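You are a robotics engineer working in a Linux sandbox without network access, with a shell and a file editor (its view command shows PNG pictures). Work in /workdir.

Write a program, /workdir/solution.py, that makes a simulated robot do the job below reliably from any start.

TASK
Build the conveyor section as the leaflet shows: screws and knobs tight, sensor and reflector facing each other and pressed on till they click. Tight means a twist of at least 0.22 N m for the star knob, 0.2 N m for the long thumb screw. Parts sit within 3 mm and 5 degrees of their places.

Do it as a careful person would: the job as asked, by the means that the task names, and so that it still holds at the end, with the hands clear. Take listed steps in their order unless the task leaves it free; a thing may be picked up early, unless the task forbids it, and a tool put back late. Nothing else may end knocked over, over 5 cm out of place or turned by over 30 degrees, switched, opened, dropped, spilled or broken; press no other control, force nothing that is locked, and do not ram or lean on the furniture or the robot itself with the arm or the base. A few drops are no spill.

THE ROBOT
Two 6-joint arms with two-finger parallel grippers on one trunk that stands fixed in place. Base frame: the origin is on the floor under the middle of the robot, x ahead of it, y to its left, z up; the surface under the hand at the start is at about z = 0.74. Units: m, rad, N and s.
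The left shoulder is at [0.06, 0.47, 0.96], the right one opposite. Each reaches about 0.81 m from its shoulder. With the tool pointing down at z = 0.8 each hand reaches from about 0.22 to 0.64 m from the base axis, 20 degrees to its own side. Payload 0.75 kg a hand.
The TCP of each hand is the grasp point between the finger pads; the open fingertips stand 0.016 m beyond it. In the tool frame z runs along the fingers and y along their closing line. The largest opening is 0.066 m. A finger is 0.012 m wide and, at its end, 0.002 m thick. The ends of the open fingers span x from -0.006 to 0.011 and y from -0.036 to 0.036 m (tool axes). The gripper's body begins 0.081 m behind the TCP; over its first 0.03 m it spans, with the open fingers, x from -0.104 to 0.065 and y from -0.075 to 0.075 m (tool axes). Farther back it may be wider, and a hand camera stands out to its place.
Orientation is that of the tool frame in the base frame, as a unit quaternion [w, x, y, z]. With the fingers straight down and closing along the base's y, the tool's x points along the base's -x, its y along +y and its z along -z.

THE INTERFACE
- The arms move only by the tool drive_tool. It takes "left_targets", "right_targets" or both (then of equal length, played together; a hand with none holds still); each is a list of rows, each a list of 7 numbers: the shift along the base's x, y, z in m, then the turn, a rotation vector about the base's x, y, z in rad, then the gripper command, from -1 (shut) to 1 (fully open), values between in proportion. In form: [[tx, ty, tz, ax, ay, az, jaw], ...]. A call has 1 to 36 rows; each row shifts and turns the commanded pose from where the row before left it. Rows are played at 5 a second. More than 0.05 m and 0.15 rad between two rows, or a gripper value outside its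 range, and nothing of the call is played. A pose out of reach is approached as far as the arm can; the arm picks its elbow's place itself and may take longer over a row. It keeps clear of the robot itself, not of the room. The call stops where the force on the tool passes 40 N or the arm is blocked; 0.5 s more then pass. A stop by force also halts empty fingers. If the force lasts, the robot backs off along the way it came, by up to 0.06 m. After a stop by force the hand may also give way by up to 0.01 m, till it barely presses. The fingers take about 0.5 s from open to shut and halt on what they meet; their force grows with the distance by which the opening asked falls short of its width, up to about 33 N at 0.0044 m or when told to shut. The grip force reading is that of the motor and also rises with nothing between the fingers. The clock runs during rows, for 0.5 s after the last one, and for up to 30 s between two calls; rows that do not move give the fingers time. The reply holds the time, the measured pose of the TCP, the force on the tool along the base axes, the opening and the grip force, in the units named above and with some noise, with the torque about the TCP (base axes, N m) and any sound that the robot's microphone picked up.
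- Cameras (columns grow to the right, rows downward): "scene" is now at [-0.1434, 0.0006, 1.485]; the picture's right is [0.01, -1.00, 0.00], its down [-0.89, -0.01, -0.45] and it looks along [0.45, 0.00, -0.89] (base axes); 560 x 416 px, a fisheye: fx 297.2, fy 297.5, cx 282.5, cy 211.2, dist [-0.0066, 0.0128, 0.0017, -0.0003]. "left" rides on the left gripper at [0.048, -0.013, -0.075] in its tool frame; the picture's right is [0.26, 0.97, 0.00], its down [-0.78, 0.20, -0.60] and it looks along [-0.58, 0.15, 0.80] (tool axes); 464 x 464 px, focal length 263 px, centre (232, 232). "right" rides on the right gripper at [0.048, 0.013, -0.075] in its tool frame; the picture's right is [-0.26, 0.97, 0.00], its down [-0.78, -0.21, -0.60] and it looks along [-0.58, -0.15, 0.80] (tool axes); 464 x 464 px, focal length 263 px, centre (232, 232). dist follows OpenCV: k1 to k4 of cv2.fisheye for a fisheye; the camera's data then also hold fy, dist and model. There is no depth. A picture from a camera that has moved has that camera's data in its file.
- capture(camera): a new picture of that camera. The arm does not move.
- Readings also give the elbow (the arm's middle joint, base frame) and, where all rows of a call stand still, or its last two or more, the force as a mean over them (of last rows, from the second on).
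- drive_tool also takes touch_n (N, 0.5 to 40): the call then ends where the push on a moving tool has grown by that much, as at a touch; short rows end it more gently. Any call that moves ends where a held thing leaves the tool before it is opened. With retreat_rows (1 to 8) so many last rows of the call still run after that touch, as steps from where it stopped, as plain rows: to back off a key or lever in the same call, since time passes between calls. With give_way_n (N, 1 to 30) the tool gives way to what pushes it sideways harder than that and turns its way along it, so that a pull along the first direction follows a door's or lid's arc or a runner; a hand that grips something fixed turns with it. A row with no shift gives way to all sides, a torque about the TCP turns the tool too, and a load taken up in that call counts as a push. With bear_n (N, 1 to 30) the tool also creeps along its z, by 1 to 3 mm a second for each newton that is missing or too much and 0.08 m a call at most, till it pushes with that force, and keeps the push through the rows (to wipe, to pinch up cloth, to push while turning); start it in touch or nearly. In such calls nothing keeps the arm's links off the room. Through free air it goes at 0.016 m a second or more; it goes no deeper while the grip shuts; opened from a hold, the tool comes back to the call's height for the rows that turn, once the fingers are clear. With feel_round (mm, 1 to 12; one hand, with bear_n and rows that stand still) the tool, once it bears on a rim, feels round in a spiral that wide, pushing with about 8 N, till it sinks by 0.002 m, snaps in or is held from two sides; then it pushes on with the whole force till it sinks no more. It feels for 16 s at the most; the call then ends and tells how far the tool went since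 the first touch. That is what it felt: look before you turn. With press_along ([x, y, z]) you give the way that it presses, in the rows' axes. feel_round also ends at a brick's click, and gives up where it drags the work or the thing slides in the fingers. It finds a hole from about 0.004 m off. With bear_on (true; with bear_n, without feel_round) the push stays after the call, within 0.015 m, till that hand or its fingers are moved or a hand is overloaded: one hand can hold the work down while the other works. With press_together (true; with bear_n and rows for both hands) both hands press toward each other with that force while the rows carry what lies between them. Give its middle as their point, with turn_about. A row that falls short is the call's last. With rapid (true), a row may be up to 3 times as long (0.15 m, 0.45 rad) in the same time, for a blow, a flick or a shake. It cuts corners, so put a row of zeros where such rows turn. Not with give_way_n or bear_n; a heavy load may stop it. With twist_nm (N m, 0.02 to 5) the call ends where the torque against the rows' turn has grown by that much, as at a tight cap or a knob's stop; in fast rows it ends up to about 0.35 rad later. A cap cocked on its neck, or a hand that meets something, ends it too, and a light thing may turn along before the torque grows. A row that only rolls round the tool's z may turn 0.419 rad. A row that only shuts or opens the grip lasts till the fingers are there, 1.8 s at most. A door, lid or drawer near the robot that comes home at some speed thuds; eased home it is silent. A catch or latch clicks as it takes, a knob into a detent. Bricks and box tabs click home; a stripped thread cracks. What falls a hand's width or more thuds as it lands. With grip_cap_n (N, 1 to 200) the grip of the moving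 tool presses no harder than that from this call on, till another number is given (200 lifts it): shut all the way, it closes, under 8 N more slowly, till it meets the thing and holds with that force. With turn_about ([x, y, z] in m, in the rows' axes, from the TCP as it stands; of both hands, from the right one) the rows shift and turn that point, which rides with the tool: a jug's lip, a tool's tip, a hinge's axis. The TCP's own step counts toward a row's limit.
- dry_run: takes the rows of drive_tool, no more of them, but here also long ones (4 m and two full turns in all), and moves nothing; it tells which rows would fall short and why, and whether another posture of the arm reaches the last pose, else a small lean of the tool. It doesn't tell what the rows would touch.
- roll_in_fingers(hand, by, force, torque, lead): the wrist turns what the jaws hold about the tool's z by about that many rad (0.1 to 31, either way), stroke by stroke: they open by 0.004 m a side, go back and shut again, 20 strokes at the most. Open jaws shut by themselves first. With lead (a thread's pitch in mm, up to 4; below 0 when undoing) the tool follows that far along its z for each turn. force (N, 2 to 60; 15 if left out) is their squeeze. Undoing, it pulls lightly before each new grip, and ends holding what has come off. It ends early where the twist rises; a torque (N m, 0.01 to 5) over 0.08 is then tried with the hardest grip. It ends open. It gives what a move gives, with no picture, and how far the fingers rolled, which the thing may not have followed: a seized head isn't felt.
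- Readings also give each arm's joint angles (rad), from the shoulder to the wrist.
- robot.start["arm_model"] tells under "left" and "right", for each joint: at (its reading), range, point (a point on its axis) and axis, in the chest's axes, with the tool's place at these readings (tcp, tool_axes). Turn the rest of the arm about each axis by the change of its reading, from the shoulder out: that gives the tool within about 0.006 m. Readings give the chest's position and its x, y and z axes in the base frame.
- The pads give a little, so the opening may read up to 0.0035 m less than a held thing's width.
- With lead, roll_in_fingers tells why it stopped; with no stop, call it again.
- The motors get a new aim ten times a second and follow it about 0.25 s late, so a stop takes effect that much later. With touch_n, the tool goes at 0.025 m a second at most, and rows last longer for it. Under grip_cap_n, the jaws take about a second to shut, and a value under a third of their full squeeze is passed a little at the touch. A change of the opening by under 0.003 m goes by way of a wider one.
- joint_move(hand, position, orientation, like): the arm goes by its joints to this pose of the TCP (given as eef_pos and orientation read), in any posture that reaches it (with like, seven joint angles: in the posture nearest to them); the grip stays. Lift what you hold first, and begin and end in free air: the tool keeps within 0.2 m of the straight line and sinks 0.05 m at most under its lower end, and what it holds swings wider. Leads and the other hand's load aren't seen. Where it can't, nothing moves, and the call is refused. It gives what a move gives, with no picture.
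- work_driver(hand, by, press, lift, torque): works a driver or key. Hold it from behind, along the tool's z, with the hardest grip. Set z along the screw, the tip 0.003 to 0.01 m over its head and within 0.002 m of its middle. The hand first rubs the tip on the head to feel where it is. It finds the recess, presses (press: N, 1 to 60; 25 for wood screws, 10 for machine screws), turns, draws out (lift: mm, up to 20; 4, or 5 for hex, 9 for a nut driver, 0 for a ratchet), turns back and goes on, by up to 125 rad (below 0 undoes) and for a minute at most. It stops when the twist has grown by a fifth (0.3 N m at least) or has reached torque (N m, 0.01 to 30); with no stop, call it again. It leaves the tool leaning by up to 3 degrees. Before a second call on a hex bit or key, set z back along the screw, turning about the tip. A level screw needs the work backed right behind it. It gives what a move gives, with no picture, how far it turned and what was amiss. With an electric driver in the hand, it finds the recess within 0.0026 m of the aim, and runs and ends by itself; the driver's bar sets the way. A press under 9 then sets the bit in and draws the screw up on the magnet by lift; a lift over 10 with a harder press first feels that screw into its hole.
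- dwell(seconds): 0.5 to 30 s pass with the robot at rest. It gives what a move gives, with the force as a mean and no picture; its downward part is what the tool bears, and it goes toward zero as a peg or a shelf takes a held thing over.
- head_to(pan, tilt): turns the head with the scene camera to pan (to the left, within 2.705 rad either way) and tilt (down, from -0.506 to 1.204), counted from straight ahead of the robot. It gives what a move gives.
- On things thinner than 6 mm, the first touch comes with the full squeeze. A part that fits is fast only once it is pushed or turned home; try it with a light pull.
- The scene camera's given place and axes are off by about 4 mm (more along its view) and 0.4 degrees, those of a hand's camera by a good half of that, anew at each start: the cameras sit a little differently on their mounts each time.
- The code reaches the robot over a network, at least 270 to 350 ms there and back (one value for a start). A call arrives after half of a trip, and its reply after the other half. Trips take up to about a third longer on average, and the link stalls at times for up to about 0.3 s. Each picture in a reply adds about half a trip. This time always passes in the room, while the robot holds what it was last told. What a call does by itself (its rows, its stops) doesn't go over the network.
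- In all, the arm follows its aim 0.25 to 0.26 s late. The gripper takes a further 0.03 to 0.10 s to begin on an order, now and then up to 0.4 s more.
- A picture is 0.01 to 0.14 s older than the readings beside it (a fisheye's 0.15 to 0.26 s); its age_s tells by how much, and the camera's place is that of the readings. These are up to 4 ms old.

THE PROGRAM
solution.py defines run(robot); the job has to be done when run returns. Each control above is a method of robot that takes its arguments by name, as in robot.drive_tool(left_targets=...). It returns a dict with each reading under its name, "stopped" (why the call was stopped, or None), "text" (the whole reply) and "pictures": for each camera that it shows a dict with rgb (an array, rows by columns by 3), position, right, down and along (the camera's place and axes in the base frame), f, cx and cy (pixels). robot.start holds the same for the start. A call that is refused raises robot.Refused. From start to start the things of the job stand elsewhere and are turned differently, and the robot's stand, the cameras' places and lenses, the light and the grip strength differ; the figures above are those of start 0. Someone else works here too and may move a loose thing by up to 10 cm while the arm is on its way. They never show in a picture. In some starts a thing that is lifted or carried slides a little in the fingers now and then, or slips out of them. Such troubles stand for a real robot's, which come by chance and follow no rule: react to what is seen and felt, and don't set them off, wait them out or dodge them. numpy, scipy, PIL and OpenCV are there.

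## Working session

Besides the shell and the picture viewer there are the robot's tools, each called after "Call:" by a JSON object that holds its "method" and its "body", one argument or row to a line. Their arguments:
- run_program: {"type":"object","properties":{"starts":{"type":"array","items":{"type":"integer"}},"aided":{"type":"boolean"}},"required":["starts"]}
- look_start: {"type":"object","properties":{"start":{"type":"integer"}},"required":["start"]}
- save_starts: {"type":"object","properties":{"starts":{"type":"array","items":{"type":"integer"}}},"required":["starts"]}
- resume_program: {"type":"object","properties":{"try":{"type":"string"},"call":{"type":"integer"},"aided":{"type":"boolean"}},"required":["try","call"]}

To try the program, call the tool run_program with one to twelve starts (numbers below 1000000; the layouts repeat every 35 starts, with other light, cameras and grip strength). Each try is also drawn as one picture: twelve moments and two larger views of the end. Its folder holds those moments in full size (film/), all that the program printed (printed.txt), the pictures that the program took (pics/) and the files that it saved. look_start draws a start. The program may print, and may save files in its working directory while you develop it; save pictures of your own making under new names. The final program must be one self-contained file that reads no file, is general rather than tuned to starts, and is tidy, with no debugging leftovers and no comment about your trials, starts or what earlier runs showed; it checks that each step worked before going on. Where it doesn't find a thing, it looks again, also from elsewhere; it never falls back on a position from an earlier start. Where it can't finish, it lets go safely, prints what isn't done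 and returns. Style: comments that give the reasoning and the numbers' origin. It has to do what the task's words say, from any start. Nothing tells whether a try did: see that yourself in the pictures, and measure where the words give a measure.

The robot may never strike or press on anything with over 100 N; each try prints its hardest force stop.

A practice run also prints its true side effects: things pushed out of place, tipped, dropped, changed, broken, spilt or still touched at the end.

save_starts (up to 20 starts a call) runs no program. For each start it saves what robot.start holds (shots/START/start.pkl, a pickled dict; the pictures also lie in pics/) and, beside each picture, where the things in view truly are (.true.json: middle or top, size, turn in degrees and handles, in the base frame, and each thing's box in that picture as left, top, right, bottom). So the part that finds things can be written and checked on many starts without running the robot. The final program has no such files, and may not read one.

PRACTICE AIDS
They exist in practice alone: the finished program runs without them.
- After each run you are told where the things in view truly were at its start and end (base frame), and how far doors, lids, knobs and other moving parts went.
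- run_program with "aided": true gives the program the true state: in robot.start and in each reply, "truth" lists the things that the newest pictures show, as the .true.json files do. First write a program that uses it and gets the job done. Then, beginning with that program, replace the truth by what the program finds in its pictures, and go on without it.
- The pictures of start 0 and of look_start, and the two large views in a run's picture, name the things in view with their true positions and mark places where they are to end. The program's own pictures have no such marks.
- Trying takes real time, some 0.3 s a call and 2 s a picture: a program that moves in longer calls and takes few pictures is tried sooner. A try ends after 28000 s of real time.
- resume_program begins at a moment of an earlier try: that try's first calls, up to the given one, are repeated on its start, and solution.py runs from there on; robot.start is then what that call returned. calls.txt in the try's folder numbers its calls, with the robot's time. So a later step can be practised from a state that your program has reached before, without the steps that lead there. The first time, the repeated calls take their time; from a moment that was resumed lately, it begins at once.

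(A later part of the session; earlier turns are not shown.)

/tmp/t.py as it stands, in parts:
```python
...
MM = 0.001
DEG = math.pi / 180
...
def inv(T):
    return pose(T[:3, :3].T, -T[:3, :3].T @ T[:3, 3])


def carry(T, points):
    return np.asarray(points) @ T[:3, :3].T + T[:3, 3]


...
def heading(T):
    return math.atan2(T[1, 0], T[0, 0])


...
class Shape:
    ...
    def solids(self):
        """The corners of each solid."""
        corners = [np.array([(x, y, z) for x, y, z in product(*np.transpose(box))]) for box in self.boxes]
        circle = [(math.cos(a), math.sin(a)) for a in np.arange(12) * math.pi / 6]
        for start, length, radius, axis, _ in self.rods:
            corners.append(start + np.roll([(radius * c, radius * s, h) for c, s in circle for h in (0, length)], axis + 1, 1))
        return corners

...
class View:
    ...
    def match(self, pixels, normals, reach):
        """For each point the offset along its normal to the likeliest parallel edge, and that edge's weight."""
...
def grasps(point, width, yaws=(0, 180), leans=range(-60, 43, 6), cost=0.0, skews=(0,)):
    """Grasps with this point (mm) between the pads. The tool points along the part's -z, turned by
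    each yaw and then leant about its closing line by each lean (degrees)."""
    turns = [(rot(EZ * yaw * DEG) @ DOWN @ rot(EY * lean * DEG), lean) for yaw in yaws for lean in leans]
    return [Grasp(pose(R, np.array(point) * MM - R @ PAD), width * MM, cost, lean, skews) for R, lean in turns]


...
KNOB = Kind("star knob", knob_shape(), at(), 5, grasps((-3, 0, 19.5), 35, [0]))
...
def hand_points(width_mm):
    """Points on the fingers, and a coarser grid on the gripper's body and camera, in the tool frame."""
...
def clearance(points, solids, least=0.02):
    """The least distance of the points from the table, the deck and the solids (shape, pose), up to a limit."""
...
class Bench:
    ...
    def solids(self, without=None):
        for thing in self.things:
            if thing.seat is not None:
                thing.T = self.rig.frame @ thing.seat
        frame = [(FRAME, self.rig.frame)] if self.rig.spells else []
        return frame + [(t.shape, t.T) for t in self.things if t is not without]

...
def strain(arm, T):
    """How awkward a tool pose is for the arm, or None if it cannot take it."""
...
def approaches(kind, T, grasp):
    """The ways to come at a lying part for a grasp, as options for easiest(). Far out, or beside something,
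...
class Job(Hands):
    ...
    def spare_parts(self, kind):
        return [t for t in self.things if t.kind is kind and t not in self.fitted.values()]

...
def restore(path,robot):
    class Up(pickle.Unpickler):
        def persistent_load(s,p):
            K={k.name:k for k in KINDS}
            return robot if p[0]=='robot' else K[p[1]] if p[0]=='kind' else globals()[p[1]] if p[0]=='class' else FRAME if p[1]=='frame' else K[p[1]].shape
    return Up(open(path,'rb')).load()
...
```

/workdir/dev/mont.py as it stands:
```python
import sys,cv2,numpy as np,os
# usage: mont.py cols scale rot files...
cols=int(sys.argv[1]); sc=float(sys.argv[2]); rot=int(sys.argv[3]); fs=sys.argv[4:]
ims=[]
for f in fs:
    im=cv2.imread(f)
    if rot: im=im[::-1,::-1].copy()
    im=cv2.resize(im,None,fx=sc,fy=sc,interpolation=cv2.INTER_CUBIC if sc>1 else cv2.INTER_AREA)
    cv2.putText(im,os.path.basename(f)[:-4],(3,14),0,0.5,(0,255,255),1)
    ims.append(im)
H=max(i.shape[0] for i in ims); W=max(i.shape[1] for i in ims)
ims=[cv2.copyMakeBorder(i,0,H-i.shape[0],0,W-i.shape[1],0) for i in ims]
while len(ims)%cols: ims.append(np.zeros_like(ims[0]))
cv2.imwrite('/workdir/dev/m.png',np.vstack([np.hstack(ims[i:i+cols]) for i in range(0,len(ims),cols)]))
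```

```bash
cd /workdir && sed -n '/fitting the far star knob/,$p' runs/032_start1030/log.txt | cut -c1-170 | head -20; grep "star knob" runs/032_start1030/log.txt | head -12;  grep "^pull\|^shift" runs/032_start1030/log.txt; echo; sed -n '/fitting the far thumb screw/,$p' runs/032_start1024/log.txt | cut -c1-170 | grep -v "merit\|stock\|sweep\|guess\|slid" | head -120
```

```text
== checkpoint 561 fitting the far star knob t=1031
1034.3 p148 star knob left score 0.51 n 152 [ 1.4 -0.2  0.2  0.  -0.  -0.5]
TROUBLE fitting the far star knob neither hand can bring the star knob to its place
== checkpoint 567 fitting the far star knob t=1042
1053.7 p149 star knob left score 0.48 n 152 [ 0.1 -0.   0.2 -0.   0.  71.9]
TROUBLE fitting the far star knob neither hand can bring the star knob to its place
== checkpoint 573 fitting the far star knob t=1062
1073.0 p150 star knob left score 0.51 n 152 [-0.1  0.1  0.1  0.  -0.   0. ]
TROUBLE fitting the far star knob neither hand can bring the star knob to its place
== checkpoint 579 fitting the far star knob t=1081
1092.7 p151 star knob left score 0.51 n 152 [ 0.2 -0.1  0.1  0.  -0.  72.1]
TROUBLE fitting the far star knob neither hand can bring the star knob to its place
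   merit 1.57 star knob [0.27 0.08] score 0.46
   merit 0.16 star knob [0.56 0.11] score 0.19
   merit 2.37 star knob [ 0.63 -0.14] score 0.65
== checkpoint 561 fitting the far star knob t=1031
1034.3 p148 star knob left score 0.51 n 152 [ 1.4 -0.2  0.2  0.  -0.  -0.5]
TROUBLE fitting the far star knob neither hand can bring the star knob to its place
== checkpoint 567 fitting the far star knob t=1042
1053.7 p149 star knob left score 0.48 n 152 [ 0.1 -0.   0.2 -0.   0.  71.9]
TROUBLE fitting the far star knob neither hand can bring the star knob to its place
== checkpoint 573 fitting the far star knob t=1062
1073.0 p150 star knob left score 0.51 n 152 [-0.1  0.1  0.1  0.  -0.   0. ]
TROUBLE fitting the far star knob neither hand can bring the star knob to its place
pull 9.7 left [ 0.03 -0.08  0.05] [0.52 0.1 ] to [0.4  0.13] -97 (np.float64(2.2067988931254288), np.float64(-0.015414497295765606)) ['guide rail', 'guide rail']
shift guide rail [0.41 0.56 0.74] 170 left 0.03 1
shift guide rail [0.47 0.59 0.74] 170 left 0.96 1
shift thumb screw [ 0.32 -0.14  0.74] -45 right 0.73 17
shift thumb screw [ 0.29 -0.12  0.74] 0 right 0.70 20

== checkpoint 297 fitting the far thumb screw t=551
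 553.1 p95 frame right score 0.65 n 543 [ 0.1  0.1 -0.4 -0.1 -0.1  0. ]
 553.1 p96 seated end stop right score 0.77 n 224 [ 0.   0.1  0.1  0.1  0.  -0. ]
  stop off 1.3
 557.2 p97 thumb screw right score 0.59 n 154 [ 0.5  0.6 -0.6  0.4  0.2  0.4]
plan thumb screw right 3.93 -58 37
 562.5 p98 thumb screw right score 0.59 n 149 [-0.9  0.2 -0.6  0.3  0.1 -0.1]
  grip 24.2 of 25.0 [ 0.5 -0.3 -0.8 -0.1 -0.  -0.2]
 572.9 p99 held thumb screw right score 0.66 n 118 [-1.1  1.2  0.6  0.1 -0.1  0.3]
 580.2 p100 held thumb screw right score 0.67 n 115 [-2.2  3.6 -1.3  3.6  2.6  0. ]
 580.2 p101 frame right score 0.50 n 404 [-1.6  0.6 -1.6 -0.   0.3  0.3]
  align [  1.5  -0.6 -14.9  -3.   -2.4   0.4] lean 54
 583.4 p102 held thumb screw right score 0.64 n 115 [ 0.1 -0.1  0.  -0.  -0.   0. ]
 583.4 p103 frame right score 0.52 n 354 [-0.3  0.6 -0.2  0.1  0.1  0.1]
  align [  0.6   2.2 -10.6   0.2  -0.1   0. ] lean 54
   peck 0 [0. 0.] [-1.  -0.7 -0.5 -0.3  0.3 -0.1]
  down [-0.7  1.7 -0.7  0.1  0.3  0.1] [1.2 0.9 5.5]
 594.6 p104 frame right score 0.51 n 425 [ 0.2  0.2 -0.5  0.1  0.   0.1]
 594.6 p105 seated thumb screw right score 0.63 n 127 [ 0.1  0.2 -0.9 -0.6 -0.9 -0. ]
== checkpoint 326 fitting the near thumb screw t=595
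 599.0 p106 frame right score 0.64 n 546 [ 0.  -0.2  0.1 -0.  -0.  -0.1]
 599.0 p107 seated end stop right score 0.79 n 208 [-0.3 -0.8  0.5 -0.1  0.  -0.7]
  stop off 1.8
 603.1 p108 thumb screw right score 0.59 n 154 [-2.3  5.8 -0.1 -0.4  0.1  0.8]
shift thumb screw [ 0.3  -0.12  0.74] -90 right 4.76 38
 616.8 p109 thumb screw right score 0.54 n 100 [-0.7 -0.4  0.   0.8 -0.2  0.9]
  grip 12.6 of 14.0 [ 1.  -0.5  0.8 -0.1 -0.4 -0.2]
 625.5 p110 held thumb screw right score 0.59 n 91 [ 0.8  0.8  0.4 -0.2 -0.   0.7]
 633.1 p111 held thumb screw right score 0.56 n 91 [-0.4 -0.7  0.2 -0.1  0.   0.4]
  set down [ 0.7  1.1 -0.3  0.3 -0.2 -0.2]
 647.7 p112 thumb screw right score 0.64 n 149 [ 1.9 -0.1 -0.6  0.5 -0.  -0.5]
plan thumb screw right 3.48 -46 37
 655.4 p113 thumb screw right score 0.71 n 147 [-0.3  1.2 -0.8  0.2 -0.  -0.1]
  grip 24.5 of 25.0 [-0.4  0.7  0.6  0.   0.3 -0.2]
 666.5 p114 held thumb screw right score 0.82 n 108 [-0.8  1.1  1.   0.2 -0.3  0.5]
 676.4 p115 held thumb screw right score 0.63 n 108 [ 0.6 -1.  -0.9 -0.1 -0.4  0.4]
 676.4 p116 frame right score 0.69 n 228 [-0.8  0.5  0.3  0.1 -0.1 -0. ]
  align [  1.6   0.5 -14.3   0.3  -0.3  -0.2] lean 46
 679.3 p117 held thumb screw right score 0.62 n 108 [ 0.6 -1.  -0.9 -0.1 -0.5  0.4]
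 679.3 p118 frame right score 0.66 n 217 [-0.2  0.2  0.3  0.1 -0.1 -0. ]
  align [  0.2   0.1 -10.9   0.4  -0.   -0.1] lean 46
   peck 0 [0. 0.] [ 0.4  0.1 -0.2  0.1  0.1  0.2]
  down [ 0.7  0.4 -0.8  0.1 -0.1  0.1] [-2.5 -2.1  7.4]
 688.5 p119 frame right score 0.66 n 251 [-0.4  0.1  0.3  0.1 -0.1  0.1]
 688.5 p120 seated thumb screw right score 0.58 n 129 [ 2.  -0.3 -0.1 -1.  -1.5 -0. ]
== checkpoint 378 tightening the far thumb screw t=688
 694.5 p121 frame right score 0.67 n 146 [ 1.5 -0.3 -0.3  0.1 -0.2 -0.1]
 694.5 p122 seated thumb screw right score 0.62 n 97 [ 0.1  0.1 -0.8 -0.2 -0.2 -0. ]
   straddle [-0.9 -0.4 -0.3] was [-75.14 -14.96  22.07]
 708.2 stroke 0 w 24.3 turned 5.69 -0.01 [-0.3 -0.1 -1.7] [0.2 1.5 3.8] None 
   straddle [-1.   0.5 -0.4] was [-1.8   0.85 -0.61]
 720.2 stroke 1 w 24.5 turned 5.69 -0.03 [-0.6  0.4 -1.5] [-0.6 -1.7  2.1] None 
   straddle [-0.2  0.   0.5] was [-1.36  1.69  0.44]
 733.0 stroke 2 w 25.0 turned 5.68 -0.03 [-0.1  0.2 -1.3] [-3.6 -3.7  2.6] None 
   straddle [-0.4  2.   1.8] was [-1.49  1.22 -0.04]
 745.7 stroke 3 w 25.0 turned 5.69 -0.02 [-0.6  0.1 -1.4] [ 0.3 -1.4  4. ] None 
   straddle [0.2 0.1 0.2] was [-1.14  1.87  1.14]
 757.5 stroke 4 w 25.0 turned 5.69 -0.03 [-0.3  0.4 -1.8] [ 0.1 -1.3  4. ] None 
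   straddle [ 0.2 -0.8 -0.4] was [-1.29  1.67 -0.05]
 777.1 stroke 5 w 24.5 turned 4.25 0.01 [ 0.1  0.4 -1.3] [-0.6 -2.2  4.6] None 
   straddle [ 0.1 -1.7 -1.2] was [-1.66  0.98 -0.55]
 796.8 stroke 6 w 24.7 turned 4.25 -0.01 [ 1.5  0.5 -1.4] [1.5 2.1 5.6] None 
   straddle [ 10.4 -12.4  -9.6] was [-0.89  0.53 -1.56]
 811.8 stroke 7 w 24.1 turned 1.63 -0.37 [-2.6 -2.5 -1.3] [-2.6 -2.8  0.2] stopped in row 15 (right hand): the torq 
 820.9 p123 frame right score 0.13 n 140 [ 0.  -0.4  0.   0.   0.   0. ]
 820.9 p124 seated thumb screw right score 0.15 n 82 [ 0.2  1.3 -0.1  0.4  0.4 -0. ]
 827.4 p125 frame right score 0.07 n 474 [-0.2  0.6 -0.1 -0.1 -0.   0.1]
 827.4 p126 frame right score 0.22 n 364 [-28.   -8.5  -0.    0.1  -0.    8.1]
 829.7 p127 frame right score 0.23 n 394 [-28.8  -8.7  -0.    0.   -0.1   8. ]
 829.7 p128 frame right score 0.57 n 436 [-38.5 -19.6   0.1  -0.    0.1  15.4]
 833.6 p129 frame right score 0.59 n 244 [ 0.3  0.5  0.2 -0.1 -0.2  0.1]
 833.6 p130 seated thumb screw right score 0.56 n 78 [-0.   0.3 -0.8  0.5 -0.4  0. ]
   straddle [ 0.5 -0.2  0.3] was [  4.03 -11.59 -10.2 ]
 845.0 stroke 8 w 24.5 turned 0.00 -0.15 [0. 0. 0.] [-3.2 -4.5  1.9] stopped in row 15 (right hand): the torq 
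     bear 0.018 0.12 [-0.2 -0.2]
     bear 0.049 0.07 [0.1 0.1]
     bear 0.088 0.14 [0.3 0.2]
     bear 0.119 0.21 [-0. -0.]
     bear 0.156 0.27 [0.1 0.1]
     bear 0.185 0.26 [0.2 0.1]
     bear 0.224 0.35 [0.4 0.3]
  tight, left 0.0
 858.5 p131 frame right score 0.71 n 220 [ 0.2  0.  -0.1 -0.  -0.2  0.1]
 858.5 p132 seated thumb screw right score 0.65 n 81 [-0.5  0.1 -0.9 -0.5  0.7 -0. ]
== checkpoint 464 tightening the near thumb screw t=858
 860.9 p133 frame right score 0.67 n 138 [ 0.5  0.4 -0.2  0.  -0.1  0. ]
 860.9 p134 seated thumb screw right score 0.20 n 97 [-0.3 -0.1  0.2 -0.8 -0.6 -0. ]
 867.3 p135 frame right score 0.58 n 409 [-0.4 -0.5  0.2  0.  -0.1  0. ]
 867.3 p136 seated thumb screw right score 0.19 n 89 [ 0.2  0.4  0.  -0.3  0.4 -0. ]
 869.1 p137 frame right score 0.56 n 482 [-0.2 -0.1  0.3  0.1 -0.1  0. ]
 869.1 p138 seated thumb screw right score 0.22 n 91 [ 0.   0.6 -0.  -0.4 -0.  -0. ]
 885.4 p143 hunt thumb screw right score 0.35 n 108 [0. 0. 0. 0. 0. 0.]
TROUBLE tightening the near thumb screw the thumb screw is no longer where it was
== checkpoint 483 looking for the thumb screw t=922
1143.6 p186 hunt thumb screw right score 0.23 n 42 [0. 0. 0. 0. 0. 0.]
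1189.4 p190 hunt thumb screw right score 0.19 n 78 [0. 0. 0. 0. 0. 0.]
1242.2 p194 hunt thumb screw left score 0.35 n 110 [0. 0. 0. 0. 0. 0.]
TROUBLE looking for the thumb screw it was not found
== checkpoint 600 looking for the thumb screw t=1279
1482.2 p237 hunt thumb screw right score 0.39 n 265 [0. 0. 0. 0. 0. 0.]
== checkpoint 699 fitting the near thumb screw t=1482
1515.2 p238 frame right score 0.62 n 519 [-0.5  0.  -0.3 -0.2 -0.1  0. ]
1515.2 p239 seated end stop right score 0.69 n 166 [-1.3  0.3 -0.1 -0.1  0.   3.8]
  stop off 2.5
1519.1 p240 thumb screw right score 0.61 n 54 [-10.3  23.7   0.1  -0.1   0.5  34.8]
plan thumb screw right 1.99 -40 37
1526.2 p241 thumb screw right score 0.31 n 111 [ 4.9 -1.9 -0.4 -0.6  0.8 -3.8]
TROUBLE fitting the near thumb screw the thumb screw is no longer where it was
== checkpoint 712 looking for the thumb screw t=1541
1753.2 p285 hunt thumb screw right score 0.42 n 92 [0. 0. 0. 0. 0. 0.]
== checkpoint 811 fitting the near thumb screw t=1753
1785.7 p286 frame right score 0.62 n 532 [-0.3  0.1 -0.4 -0.1 -0.1  0. ]
1785.7 p287 seated end stop right score 0.70 n 177 [ 0.   0.1 -0.2 -0.1  0.1  0.1]
  stop off 2.5
1790.6 p288 thumb screw right score 0.45 n 15 [  -8.6   67.5   -0.    -0.     0.  -176. ]
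TROUBLE fitting the near thumb screw neither hand can bring the thumb screw to its place
== checkpoint 819 fitting the near thumb screw t=1803
1817.1 p289 frame right score 0.62 n 539 [ 0.2  0.  -0.2 -0.2 -0.  -0. ]
1817.1 p290 seated end stop right score 0.69 n 184 [ 0.  -0.1 -0.2 -0.1  0.1  0.1]
  stop off 2.7
```

```bash
cd /workdir && python3 - <<'EOF'
import re
s=open('runs/032_start1024/replies.txt').read()
for b in re.split(r'\n(?=#\d+ )',s):
    n=int(b[1:b.index(' ')])
    if 418<=n<=446:
        L=b.split('\n'); print(L[0][:110]); print('    ',' | '.join(l.replace('right_','') for l in L[1:] if re.match(r't:|right_(eef|joint|wrist|ft|gripper|finger)|stopped|heard|right hand',l))[:420])
EOF
```

```text
#418 drive_tool {'right_targets': 1}
     t: 764.5 | eef_pos: [0.4311, -0.0497, 0.8517] | wrist_force: [-4.1, -1.4, -3.5] | ft_torque: [0.0, -0.19, -0.07] | gripper_width: 0.0245 | finger_force: 33.1 | joint angles: [0.857, 0.808, 0.0, 1.007, -0.03, 1.265, -2.868]
#419 drive_tool {'right_targets': 1}
     t: 765.5 | eef_pos: [0.4314, -0.0492, 0.8514] | wrist_force: [4.1, 5.7, 10.4] | ft_torque: [-0.28, 0.05, -0.05] | gripper_width: 0.0245 | finger_force: 32.8 | joint angles: [0.857, 0.806, 0.0, 1.014, -0.03, 1.257, -2.868]
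#420 drive_tool {'right_targets': 36, 'rapid': False, 'twist_nm': 0.16}
     t: 777.1 | eef_pos: [0.4312, -0.0493, 0.8504] | wrist_force: [-0.6, -2.2, 4.6] | ft_torque: [0.24, -0.16, 0.08] | gripper_width: 0.0245 | finger_force: 32.8 | joint angles: [0.857, 0.808, 0.0, 1.014, -0.028, 1.257, 1.384]
#421 drive_tool {'right_targets': 1}
     t: 778.4 | eef_pos: [0.4303, -0.0493, 0.8491] | wrist_force: [0.2, 0.4, 1.8] | ft_torque: [0.04, -0.04, 0.07] | gripper_width: 0.0376 | finger_force: 0.1 | joint angles: [0.857, 0.81, 0.0, 1.016, -0.024, 1.257, 1.388]
#422 drive_tool {'right_targets': 11, 'rapid': True}
     t: 781.4 | eef_pos: [0.4294, -0.0511, 0.8433] | wrist_force: [1.5, 1.0, 1.4] | ft_torque: [-0.07, 0.0, -0.08] | gripper_width: 0.0376 | finger_force: 0.0 | joint angles: [0.857, 0.819, 0.0, 1.018, -0.03, 1.258, -2.85]
#423 drive_tool {'right_targets': 1}
     t: 782.4 | eef_pos: [0.4316, -0.0482, 0.8527] | wrist_force: [3.1, 4.3, -2.7] | ft_torque: [-0.07, 0.04, -0.05] | gripper_width: 0.0376 | finger_force: 0.1 | joint angles: [0.855, 0.81, 0.0, 1.005, -0.023, 1.265, -2.866]
#424 drive_tool {'right_targets': 1}
     t: 783.4 | eef_pos: [0.433, -0.0519, 0.8497] | wrist_force: [4.6, 4.2, 0.5] | ft_torque: [0.01, 0.03, 0.0] | gripper_width: 0.0376 | finger_force: 0.0 | joint angles: [0.852, 0.803, 0.0, 1.025, -0.03, 1.25, -2.866]
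#425 drive_tool {'right_targets': 1}
     t: 784.6 | eef_pos: [0.4305, -0.0502, 0.85] | wrist_force: [-1.9, 0.3, -0.2] | ft_torque: [0.05, -0.05, 0.06] | gripper_width: 0.0247 | finger_force: 33.1 | joint angles: [0.857, 0.803, 0.0, 1.025, -0.028, 1.251, -2.866]
#426 drive_tool {'right_targets': 1}
     t: 785.6 | eef_pos: [0.4306, -0.0499, 0.8498] | wrist_force: [1.3, 1.6, 6.2] | ft_torque: [-0.25, -0.02, -0.07] | gripper_width: 0.0247 | finger_force: 33.5 | joint angles: [0.857, 0.805, 0.0, 1.023, -0.026, 1.251, -2.866]
#427 drive_tool {'right_targets': 36, 'rapid': False, 'twist_nm': 0.16}
     t: 796.8 | eef_pos: [0.432, -0.0497, 0.8486] | wrist_force: [1.5, 2.1, 5.6] | ft_torque: [-0.06, 0.09, 0.06] | gripper_width: 0.0245 | finger_force: 33.2 | joint angles: [0.855, 0.806, 0.0, 1.025, -0.028, 1.244, 1.389]
#428 drive_tool {'right_targets': 1}
     t: 798.0 | eef_pos: [0.4294, -0.0523, 0.8423] | wrist_force: [-5.4, -5.2, 0.9] | ft_torque: [0.04, -0.08, 0.03] | gripper_width: 0.0374 | finger_force: 0.0 | joint angles: [0.855, 0.817, 0.0, 1.025, -0.028, 1.255, 1.393]
#429 drive_tool {'right_targets': 11, 'rapid': True}
     t: 801.4 | eef_pos: [0.437, -0.0567, 0.8395] | wrist_force: [-2.2, 2.9, 5.7] | ft_torque: [-0.67, -1.2, -1.22] | gripper_width: 0.0373 | finger_force: 0.0 | joint angles: [0.841, 0.822, 0.0, 1.025, -0.028, 1.244, -2.545] | stopped in row 11 (right hand): the arm was blocked (hand on something outside); the commanded pose is now the measured one
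#430 drive_tool {'right_targets': 6}
     t: 803.4 | eef_pos: [0.4436, -0.0629, 0.8402] | wrist_force: [-2.7, -3.0, -23.3] | ft_torque: [-1.2, -1.45, -2.14] | gripper_width: 0.0375 | finger_force: 0.0 | joint angles: [0.827, 0.822, 0.0, 1.021, -0.037, 1.248, -2.833]
#431 drive_tool {'right_targets': 1}
     t: 804.4 | eef_pos: [0.4435, -0.0629, 0.8403] | wrist_force: [-4.9, -6.1, -26.8] | ft_torque: [-1.26, -1.62, -2.2] | gripper_width: 0.0375 | finger_force: 0.3 | joint angles: [0.827, 0.822, 0.0, 1.021, -0.037, 1.25, -2.838]
#432 drive_tool {'right_targets': 1}
     t: 805.6 | eef_pos: [0.4397, -0.0597, 0.8408] | wrist_force: [-5.1, -6.4, -20.8] | ft_torque: [-1.0, -1.45, -1.94] | gripper_width: 0.0241 | finger_force: 32.6 | joint angles: [0.834, 0.824, 0.0, 1.019, -0.028, 1.251, -2.841]
#433 drive_tool {'right_targets': 1}
     t: 806.7 | eef_pos: [0.44, -0.0595, 0.8397] | wrist_force: [5.8, 6.9, 0.8] | ft_torque: [-1.47, -0.66, -1.41] | gripper_width: 0.0241 | finger_force: 33.0 | joint angles: [0.833, 0.824, 0.0, 1.019, -0.026, 1.25, -2.843]
#434 drive_tool {'right_targets': 36, 'rapid': False, 'twist_nm': 0.16}
     t: 811.8 | eef_pos: [0.437, -0.062, 0.8392] | wrist_force: [-2.6, -2.8, 0.2] | ft_torque: [0.2, -0.24, -0.29] | gripper_width: 0.0245 | finger_force: 32.9 | joint angles: [0.845, 0.836, 0.0, 0.998, -0.056, 1.29, -1.208] | stopped in row 15 (right hand): the torque grew by the amount asked; the commanded pose is now the measured one
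#435 joint_move {'hand': 'right', 'position': [0.4359981779418065, -0.05317635057504475, 0.8570565709039002], 
     t: 812.8 | eef_pos: [0.437, -0.0619, 0.8393] | wrist_force: [-1.0, -5.0, 0.3] | ft_torque: [0.25, -0.32, 0.04] | gripper_width: 0.0245 | finger_force: 32.7 | joint angles: [0.845, 0.836, 0.0, 0.998, -0.056, 1.29, -1.211]
#436 drive_tool {'right_targets': 1}
     t: 814.0 | eef_pos: [0.4348, -0.0591, 0.8401] | wrist_force: [2.5, 2.7, 0.2] | ft_torque: [-0.07, 0.06, -0.02] | gripper_width: 0.066 | finger_force: 0.1 | joint angles: [0.85, 0.836, 0.0, 0.997, -0.052, 1.292, -1.211]
#437 drive_tool {'right_targets': 5}
     t: 815.8 | eef_pos: [0.4326, -0.0542, 0.872] | wrist_force: [-0.2, -0.9, -2.3] | ft_torque: [0.05, -0.04, -0.03] | gripper_width: 0.066 | finger_force: 0.1 | joint angles: [0.857, 0.812, 0.0, 0.932, -0.047, 1.377, -1.216]
#438 joint_move {'hand': 'right', 'position': [0.43064718087570514, -0.04630223918710201, 0.8900505739301905],
     t: 816.8 | eef_pos: [0.4303, -0.0525, 0.8731] | wrist_force: [-3.4, -5.1, -1.8] | ft_torque: [0.06, -0.02, -0.01] | gripper_width: 0.066 | finger_force: 0.0 | joint angles: [0.859, 0.812, 0.0, 0.929, -0.04, 1.384, -1.223]
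#439 drive_tool {'right_targets': 16}
     t: 820.9 | eef_pos: [0.4303, -0.0496, 0.8814] | wrist_force: [1.8, 1.7, -1.7] | ft_torque: [0.06, -0.06, -0.05] | gripper_width: 0.0368 | finger_force: 0.0 | joint angles: [0.855, 0.775, 0.0, 0.97, -0.017, 1.335, -2.875]
#441 drive_tool {'right_targets': 26}
     t: 827.4 | eef_pos: [0.3719, 0.0622, 0.9562] | wrist_force: [-2.1, -3.2, -3.4] | ft_torque: [0.02, -0.09, 0.08] | gripper_width: 0.0657 | finger_force: 0.0 | joint angles: [1.049, 0.724, 0.0, 0.859, -0.03, 1.182, -0.002]
#443 drive_tool {'right_targets': 1}
     t: 829.7 | eef_pos: [0.3689, 0.0468, 0.9797] | wrist_force: [5.8, 9.6, 1.2] | ft_torque: [0.08, -0.04, 0.06] | gripper_width: 0.0657 | finger_force: 0.0 | joint angles: [1.042, 0.644, 0.0, 0.925, -0.03, 1.192, 0.005]
#445 drive_tool {'right_targets': 6}
     t: 833.6 | eef_pos: [0.4276, -0.0619, 0.9201] | wrist_force: [-5.6, -5.8, -0.6] | ft_torque: [0.04, -0.09, -0.07] | gripper_width: 0.0657 | finger_force: 0.0 | joint angles: [0.845, 0.705, 0.0, 0.969, -0.019, 1.414, -0.012]
```

```bash
cd /workdir && R=runs/032_start1024/v; python3 dev/mont.py 4 0.5 0 $R/120.jpg $R/122.jpg $R/123.jpg $R/128.jpg $R/134.jpg $R/136.jpg $R/138.jpg $R/143.jpg
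```

```text
(no output)
```

View /workdir/dev/m.png

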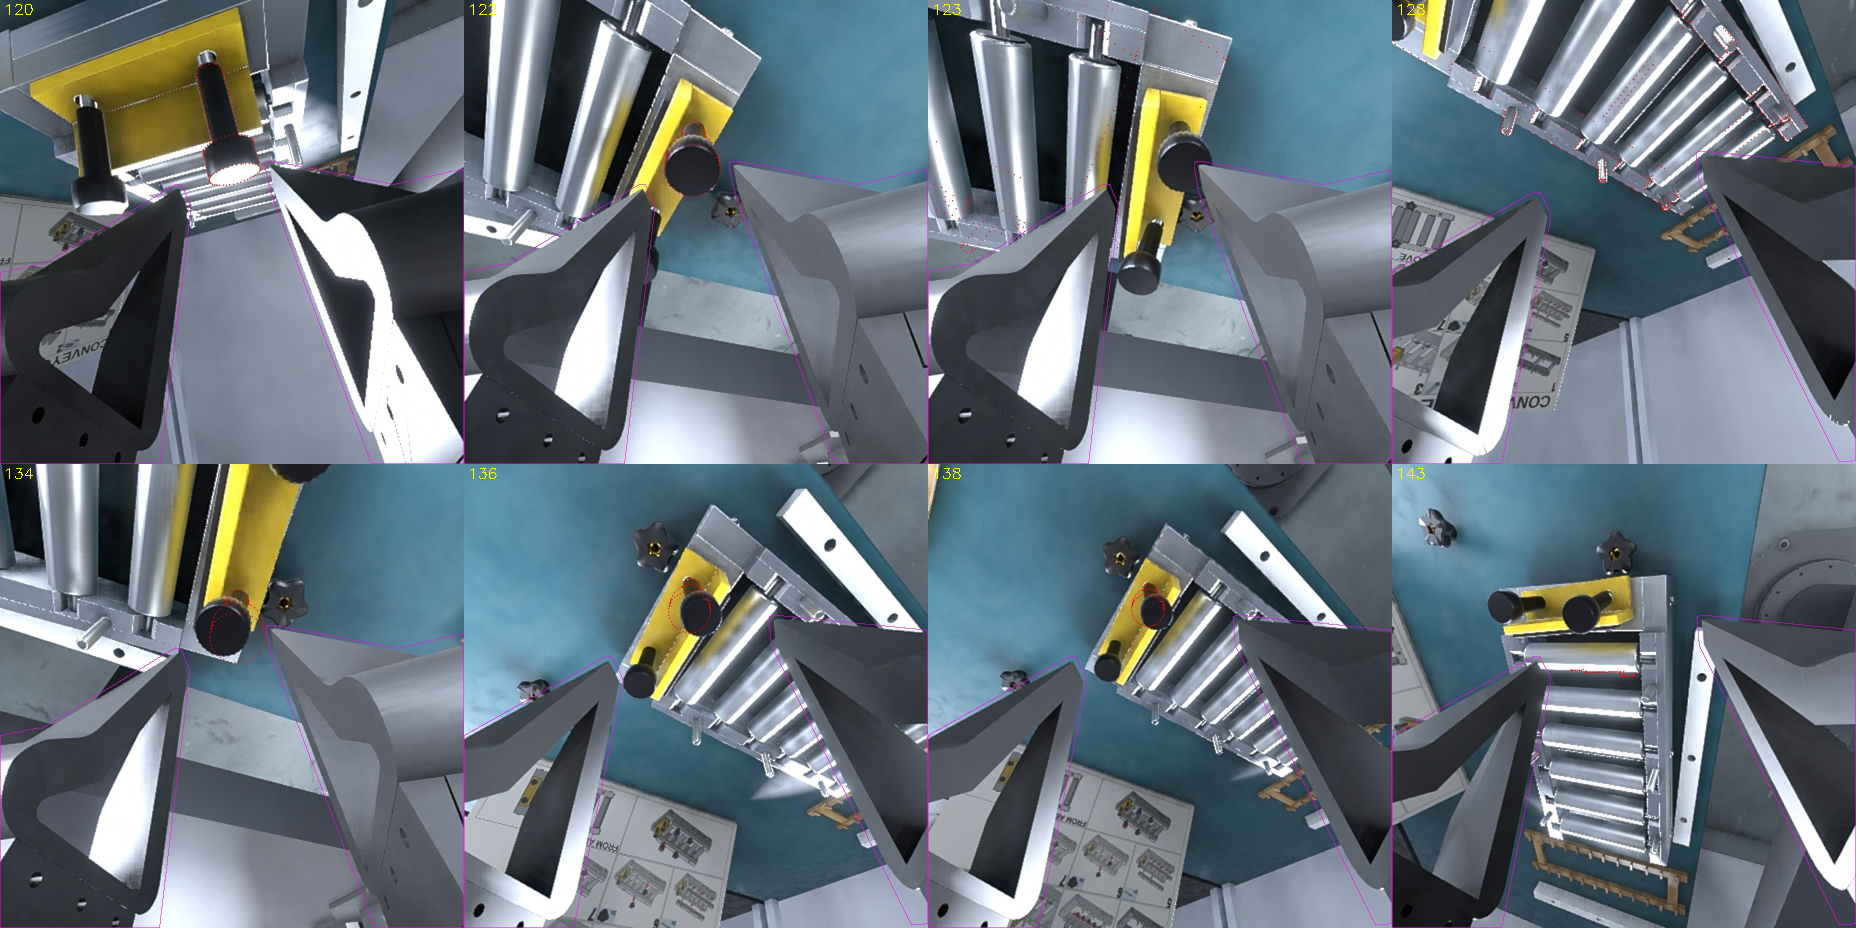

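```bash
cd /workdir && cat > /tmp/x.py <<'EOF'
class R: 
    start=None; Refused=Exception; n=0
job=restore('/workdir/runs/032_start1030/ck567.pkl',R())
t=min(job.spare_parts(KNOB),key=lambda t:t.T[0,3]); print(t.T[:3,3], carry(inv(job.rig.frame),t.T[:3,3]))
S=job.solids(t)
for arm in job.arms:
  for T,o,c in approaches(KNOB,t.T,KNOB.grasps[0]):
    f,b=hand_points(round(o/MM))
    print(arm.side,'%.0f'%(heading(T)/DEG),o,strain(arm,T) and round(strain(arm,T),2),'fingers %.1f body %.1f'%(clearance(carry(T,f),S)/MM,clearance(carry(T,b),S)/MM),'no solids %.1f'%(clearance(carry(T,f),[])/MM),'own %.1f'%(clearance(carry(T,f),[(t.shape,t.T)])/MM))
  break
EOF
cat src/p*.py dev/dbg.py /tmp/x.py > /tmp/t.py; python3 /tmp/t.py; grep -v "merit\|stock\|sweep\|guess\|slid\|lead\|peck" runs/032_start1026/log.txt | sed -n '/bringing the frame near/,/fitting the roller 1/p;/fitting the end stop/,$p' | cut -c1-150 | head -130
```

```text
[0.27 0.08 0.74] [ 0.08 -0.12  0.  ]
left -144 0.047 0.18 fingers 0.0 body 4.8 no solids 0.0 own 0.0
left -144 0.042 0.18 fingers 0.0 body 4.8 no solids 0.0 own 0.0
left -120 0.047 0.28 fingers 0.0 body 9.4 no solids 0.0 own 0.0
left -120 0.042 0.28 fingers 0.0 body 9.4 no solids 0.0 own 0.0
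left -96 0.047 0.4 fingers 0.0 body 8.0 no solids 0.0 own 0.0
left -96 0.042 0.4 fingers 0.0 body 8.0 no solids 0.0 own 0.0
left -72 0.047 None fingers 0.0 body 17.8 no solids 0.0 own 0.0
left -72 0.042 None fingers 0.0 body 17.8 no solids 0.0 own 0.0
left -48 0.047 None fingers 0.0 body 8.9 no solids 0.0 own 0.0
left -48 0.042 None fingers 0.0 body 8.9 no solids 1.7 own 1.7
left -24 0.047 0.39 fingers 0.0 body 8.6 no solids 13.7 own 5.3
left -24 0.042 0.39 fingers 0.0 body 8.6 no solids 13.8 own 3.3
left -0 0.047 0.27 fingers 4.3 body 7.2 no solids 13.8 own 5.5
left -0 0.042 0.27 fingers 4.6 body 7.2 no solids 13.8 own 3.0
left 24 0.047 0.17 fingers 0.0 body 9.4 no solids 13.8 own 5.3
left 24 0.042 0.17 fingers 0.0 body 9.4 no solids 13.8 own 3.3
left 48 0.047 0.09 fingers 0.0 body 14.3 no solids 0.0 own 0.0
left 48 0.042 0.09 fingers 0.0 body 14.3 no solids 1.8 own 1.8
left 72 0.047 0.04 fingers 0.0 body 11.6 no solids 0.0 own 0.0
left 72 0.042 0.04 fingers 0.0 body 11.6 no solids 0.0 own 0.0
left 96 0.047 0.01 fingers 0.0 body 5.3 no solids 0.0 own 0.0
left 96 0.042 0.01 fingers 0.0 body 5.3 no solids 0.0 own 0.0
left 120 0.047 0.0 fingers 0.0 body 5.4 no solids 0.0 own 0.0
left 120 0.042 0.0 fingers 0.0 body 5.4 no solids 0.0 own 0.0
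left 144 0.047 0.01 fingers 0.0 body 4.8 no solids 0.0 own 0.0
left 144 0.042 0.01 fingers 0.0 body 4.8 no solids 0.0 own 0.0
left 168 0.047 0.05 fingers 3.3 body 5.4 no solids 13.3 own 5.3
left 168 0.042 0.05 fingers 3.5 body 5.4 no solids 13.8 own 3.3
left -168 0.047 0.1 fingers 0.0 body 5.7 no solids 13.6 own 5.3
left -168 0.042 0.1 fingers 0.0 body 5.7 no solids 13.8 own 3.3
== checkpoint 87 bringing the frame near t=255
pull 9.2 left [ 0.03 -0.08  0.04] [0.5  0.15] to [0.37 0.14] -93 (np.float64(2.196900154311444), np.float64(-0.015266538381898953)) ['guide rail', 'gu
 271.0 p34 guide rail left score 0.95 n 273 [ 0.3 -0.2  0.2 -0.  -0.   0. ]
shift guide rail [0.42 0.55 0.74] 0 left 0.03 1
 285.4 p35 guide rail left score 0.91 n 184 [ 0.   0.2 -0.   0.1 -0.3  0. ]
  grip 21.7 of 22.0 [-0.5  0.3 -1.   0.2  0.  -0.1]
 293.1 p36 held guide rail left score 0.91 n 160 [-0.1 -0.4  0.2 -0.2 -0.  -0.1]
 298.9 p37 held guide rail left score 0.76 n 161 [-0.8 -0.2 -0.5  0.1  0.5 -0. ]
  set down [-0.4 -0.2  1.3  0.1  0.7  0.1]
 312.5 p38 guide rail left score 0.95 n 273 [ 0.  -0.5  0.  -0.  -0.   0. ]
shift guide rail [0.42 0.59 0.74] 0 left 0.03 1
 328.3 p39 guide rail left score 0.88 n 184 [ 0.3 -0.3  0.4 -0.  -0.3 -0. ]
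  grip 21.6 of 22.0 [ 0.7 -0.7 -0.   0.  -0.1 -0. ]
 339.2 p40 held guide rail left score 0.90 n 161 [-0.1  0.8 -0.2  0.2 -0.1 -0. ]
 346.3 p41 held guide rail left score 0.82 n 161 [-1.  -0.2 -0.1  0.   0.2 -0.1]
  set down [-0.9 -0.2  0.  -0.2  0.1  0. ]
 359.8 p42 frame left score 0.77 n 381 [-0.1 -0.4  0.1  0.1 -0.1  0. ]
  pulled None [16.4 13.  -0.5  1.2 -0.6  0.3] [23.4  1.   2.4]
  pulled out of reach [10.7 11.7 -0.6  1.3 -0.7  0.4] [22.4 -1.5  5.9]
 379.0 p43 frame left score 0.73 n 759 [ 0.5  1.4  0.1  0.1 -0.  -0.9]
  frame [0.38 0.15] -93.5 (np.float64(2.72112754498537), np.float64(0.00029126339806107016))
pull 5.1 right [ 0.11 -0.08  0.05] [0.38 0.15] to [0.37 0.14] -93 (np.float64(2.2171289292309613), np.float64(-0.014803070240447469)) []
 397.0 p44 frame right score 0.12 n 143 [ 1.  -1.2  0.1 -0.   0.   0. ]
TROUBLE bringing the frame near the frame is no longer where it was
 409.9 p45 frame right score 0.76 n 657 [-0.6 -0.4 -0.5  0.   0.2  0. ]
== checkpoint 164 fitting the roller 1 t=410
== checkpoint 310 fitting the end stop t=641
 654.0 p100 end stop right score 0.69 n 225 [ 1.1 -0.2 -0.5  0.2  0.1 -0.1]
plan end stop right 0.40 6 24
 658.9 p101 end stop right score 0.85 n 193 [ 0.8 -4.7 -0.3 -0.1  0.1  0.1]
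  grip 11.6 of 12.0 [ 0.8  0.1  0.5  0.1 -0.2  0.1]
 667.6 p102 held end stop right score 0.46 n 129 [-1.  -0.8  0.1  0.1  0.2  1.6]
 674.2 p103 held end stop right score 0.43 n 130 [ 0.8  0.9 -0.   0.1 -0.2  1.4]
 674.2 p104 frame right score 0.20 n 63 [ 0.4 -0.9 -0.4  0.  -0.1  0. ]
 679.9 p105 held end stop right score 0.41 n 127 [-0.1 -1.  -0.2 -0.2 -0.1  0.7]
 679.9 p106 frame right score 0.72 n 327 [ 0.   0.8 -0.4  0.1 -0.1 -0.1]
 686.2 p107 held end stop right score 0.61 n 144 [ 1.   1.6  0.1  0.2 -1.5  0.7]
 686.2 p108 frame right score 0.28 n 47 [ 0.6  0.2  0.3  0.1  0.1 -0. ]
  align [ 0.1 -0.9 -6.2  0.   1.1  0.1] lean 4
 689.2 p109 held end stop right score 0.66 n 145 [-0.1  0.4  0.2 -0.1  0.  -0.4]
 689.2 p110 frame right score 0.23 n 49 [ 0.   0.3  0.2  0.   0.  -0. ]
  align [-0.1  0.  -5.6  0.2 -0.1  0.3] lean 4
 705.9 p111 frame right score 0.69 n 538 [-2.2  0.  -0.9  0.1  0.1  0.2]
 705.9 p112 seated end stop right score 0.80 n 222 [ 6.9  0.5 -0.5  0.2 -0.1 -0.4]
  stop off 6.9
TROUBLE fitting the end stop the end stop lies 6.9 mm off its holes
== checkpoint 346 fitting the end stop t=713
 714.1 p113 end stop right score 0.79 n 224 [-0.4 -0.4 -0.8  0.1  0.   0. ]
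plan end stop left 0.10 0 24
 726.1 p114 end stop left score 0.70 n 188 [ 2.2 -0.6  0.7 -0.2  0.  -0. ]
  grip 11.3 of 12.0 [-0.2  0.4  0.2  0.2  0.  -0.2]
 735.8 p115 held end stop left score 0.75 n 122 [ 0.3 -0.3  0.5 -0.4  0.  -0.1]
 737.7 p116 held end stop left score 0.70 n 122 [ 0.3 -0.3  0.5 -0.3  0.  -0.1]
 737.7 p117 frame left score 0.80 n 37 [ 1.3 -0.7 -0.  -0.1 -0.   0. ]
  align [ 1.6  0.6 -7.3 -0.1 -0.3  0.4] lean 0
 740.6 p118 held end stop left score 0.67 n 122 [ 0.3 -0.3  0.5 -0.3  0.  -0.1]
 740.6 p119 frame left score 0.80 n 35 [ 1.2 -0.9 -0.1 -0.1 -0.   0. ]
  align [-0.5 -0.1 -6.7  0.  -0.1 -0.1] lean 0
 757.4 p120 frame left score 0.75 n 158 [ 1.9 -0.4  0.1 -0.   0.  -0. ]
 757.4 p121 seated end stop left score 0.76 n 224 [-1.8 -0.2 -0.1 -0.4  0.1 -0. ]
  stop off 1.8
== checkpoint 374 fitting the far thumb screw t=757
 759.3 p122 frame left score 0.74 n 157 [ 0.5  0.   0.1 -0.   0.  -0. ]
 759.3 p123 seated end stop left score 0.76 n 224 [-0.1 -0.  -0.  -0.4  0.1  0. ]
  stop off 1.9
 770.2 p124 thumb screw right score 0.66 n 152 [ 3.6 -3.2 -0.5 -0.7 -0.1 -0.5]
plan thumb screw right 3.65 -52 37
 777.5 p125 thumb screw right score 0.64 n 149 [-5.9  0.4 -0.   0.6  0.  -0.2]
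  grip 24.7 of 25.0 [ 0.4  0.8  1.9  0.4 -0.1 -0.1]
 785.4 p126 held thumb screw right score 0.48 n 112 [-1.3  0.7  0.7  0.1 -0.2  0.5]
 793.0 p127 held thumb screw right score 0.62 n 117 [ 1.2 -1.  -0.5  0.7  0.6 -0.4]
 793.0 p128 frame right score 0.33 n 322 [ 0.4  1.3  1.   0.1 -0.1 -0. ]
 798.8 p129 held thumb screw right score 0.60 n 123 [-0.2  0.1 -0.1  0.1  0.2 -0.6]
 798.8 p130 frame right score 0.70 n 466 [ 0.3  0.1 -0.6  0.   0.1  0. ]
 804.9 p131 held thumb screw right score 0.60 n 125 [-0.  -0.1 -0.3 -0.1  0.4 -0.3]
 804.9 p132 frame right score 0.33 n 291 [-0.1  0.8  0.7  0.1 -0.  -0. ]
  align [  0.5   0.5 -13.4   0.2   0.1  -0.4] lean 51
 808.0 p133 held thumb screw right score 0.60 n 125 [-0.  -0.1 -0.3 -0.1  0.4 -0.3]
 808.0 p134 frame right score 0.32 n 301 [ 0.1  0.8  0.5 -0.   0.1 -0.1]
  align [  0.1   0.1 -13.2   0.   -0.   -0.1] lean 51
 836.6 p135 held thumb screw right score 0.43 n 125 [ 1.6  0.3  0.3  0.1 -0.6  0.4]
 836.6 p136 frame right score 0.34 n 288 [ 0.1  1.6  0.6 -0.  -0.1 -0.2]
 843.1 p137 held thumb screw right score 0.57 n 124 [ 0.2 -3.4  3.2 -5.   2.4  0.8]
 843.1 p138 frame right score 0.72 n 482 [-0.   0.4 -0.4  0.   0.   0. ]
 849.5 p139 held thumb screw right score 0.57 n 124 [ 0.3  0.2  0.   0.1 -0.3  0.2]
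 849.5 p140 frame right score 0.30 n 413 [ 0.8 -0.   0.3 -0.  -0.1  0. ]
  align [  0.7   0.9 -14.8  -0.    0.5  -0.3] lean 56
 852.6 p141 held thumb screw right score 0.55 n 124 [ 0.3  0.  -0.   0.1 -0.3  0.2]
 852.6 p142 frame right score 0.31 n 395 [ 0.8  0.1  0.3 -0.   0.   0. ]
  align [  0.    0.2 -13.    0.1  -0.1   0.1] lean 56
  down [-0.5 -0.2 -2.6 -0.3 -0.  -0. ] [-3.1 -2.4  3.6]
  drawn [-0.29  1.85  0.  ] [ 0.1 -0.2 -2.4 -0.1 -0.1 -0.1]
 876.2 p143 frame right score 0.31 n 408 [ 0.5  0.3 -0.2 -0.2  0.1  0. ]
 876.2 p144 seated thumb screw right score 0.44 n 132 [ 0.1 -3.7 -0.5  0.2  1.2  0. ]
 881.6 p145 frame right score 0.77 n 507 [ 0.1 -0.4 -0.   0.   0.2  0.1]
 884.1 p146 frame right score 0.64 n 432 [-1.  -1.4 -0.4  0.2  0.  -0. ]
 884.1 p147 seated thumb screw right score 0.20 n 98 [-1.1  0.3 -0.1  0.9 -1.3 -0. ]
 885.9 p148 frame right score 0.66 n 510 [-0.9 -0.3 -0.3  0.1  0.1  0. ]
 885.9 p149 seated thumb screw right score 0.20 n 102 [-1.3 -0.2 -0.  -0.1 -1.2 -0. ]
 902.8 p154 hunt thumb screw right score 0.32 n 48 [0. 0. 0. 0. 0. 0.]
TROUBLE fitting the far thumb screw the thumb screw is no longer where it was
== checkpoint 455 looking for the thumb screw t=940
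1143.7 p197 hunt thumb screw left score 0.62 n 301 [0. 0. 0. 0. 0. 0.]
== checkpoint 553 fitting the far thumb screw t=1144
1178.3 p198 frame left score 0.76 n 152 [ 0.   0.7  0.1 -0.   0.  -0.1]
1178.3 p199 seated end stop left score 0.74 n 218 [ 0.   0.  -0.2 -0.3  0.2  0. ]
  stop off 1.9
1182.1 p200 thumb screw left score 0.67 n 98 [-0.3 -0.  -0.5 -0.2  0.2 -2.6]
plan thumb screw right 2.30 -40 37
1194.0 p201 thumb screw right score 0.72 n 132 [ 3.   2.4  0.9 -1.   0.6 -5. ]
  grip 23.6 of 25.0 [-1.3  1.  -1.8 -0.1 -0.1  0.2]
1202.8 p202 held thumb screw right score 0.49 n 103 [ 0.9 -2.4  1.5  1.4 -1.9  1.1]
1205.2 p203 held thumb screw right score 0.51 n 105 [ 0.   0.  -0.   0.2  0.2 -0.3]
1205.2 p204 frame right score 0.23 n 101 [ 0.4  0.1  0.2 -0.2 -0.  -0. ]
1210.0 p205 held thumb screw right score 0.49 n 105 [-0.2  0.1  0.2 -0.1  0.3 -0.4]
1210.0 p206 frame right score 0.72 n 474 [ 0.6  0.4 -0.3  0.   0.  -0. ]
1214.7 p207 held thumb screw right score 0.51 n 110 [-0.1 -0.1  0.2  0.1  0.5 -0.4]
1214.7 p208 frame right score 0.24 n 131 [ 0.3 -0.2  0.3 -0.1 -0.1 -0. ]
  align [ -0.6  -0.2 -14.   -0.2  -0.1   0.2] lean 38
1216.8 p209 held thumb screw right score 0.51 n 108 [ 0.  -0.1  0.1  0.1  0.4 -0.3]
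1216.8 p210 frame right score 0.28 n 116 [ 0.3 -0.2  0.2 -0.1 -0.  -0. ]
  align [  0.3  -0.2 -13.   -0.1  -0.    0.3] lean 38
  down [ 0.9  1.1  1.7  0.5 -0.2 -0.3] [-0.4  1.   4.7]
  drawn [-0.25  1.84  0.  ] [ 0.7  1.1  1.1  0.4 -0.2  0.2]
1233.3 p211 frame right score 0.64 n 93 [ 3.  -0.1  0.9 -0.1 -0.1  0.1]
1233.3 p212 seated thumb screw right score 0.79 n 125 [ 0.4  0.7 -0.8 -0.3  0.6 -0. ]
== checkpoint 588 bringing the frame near t=1233
== checkpoint 588 bringing the frame near t=1233
TROUBLE bringing the frame near there is no room to bring the frame within reach
TROUBLE bringing the frame near there is no room to bring the frame within reach
```

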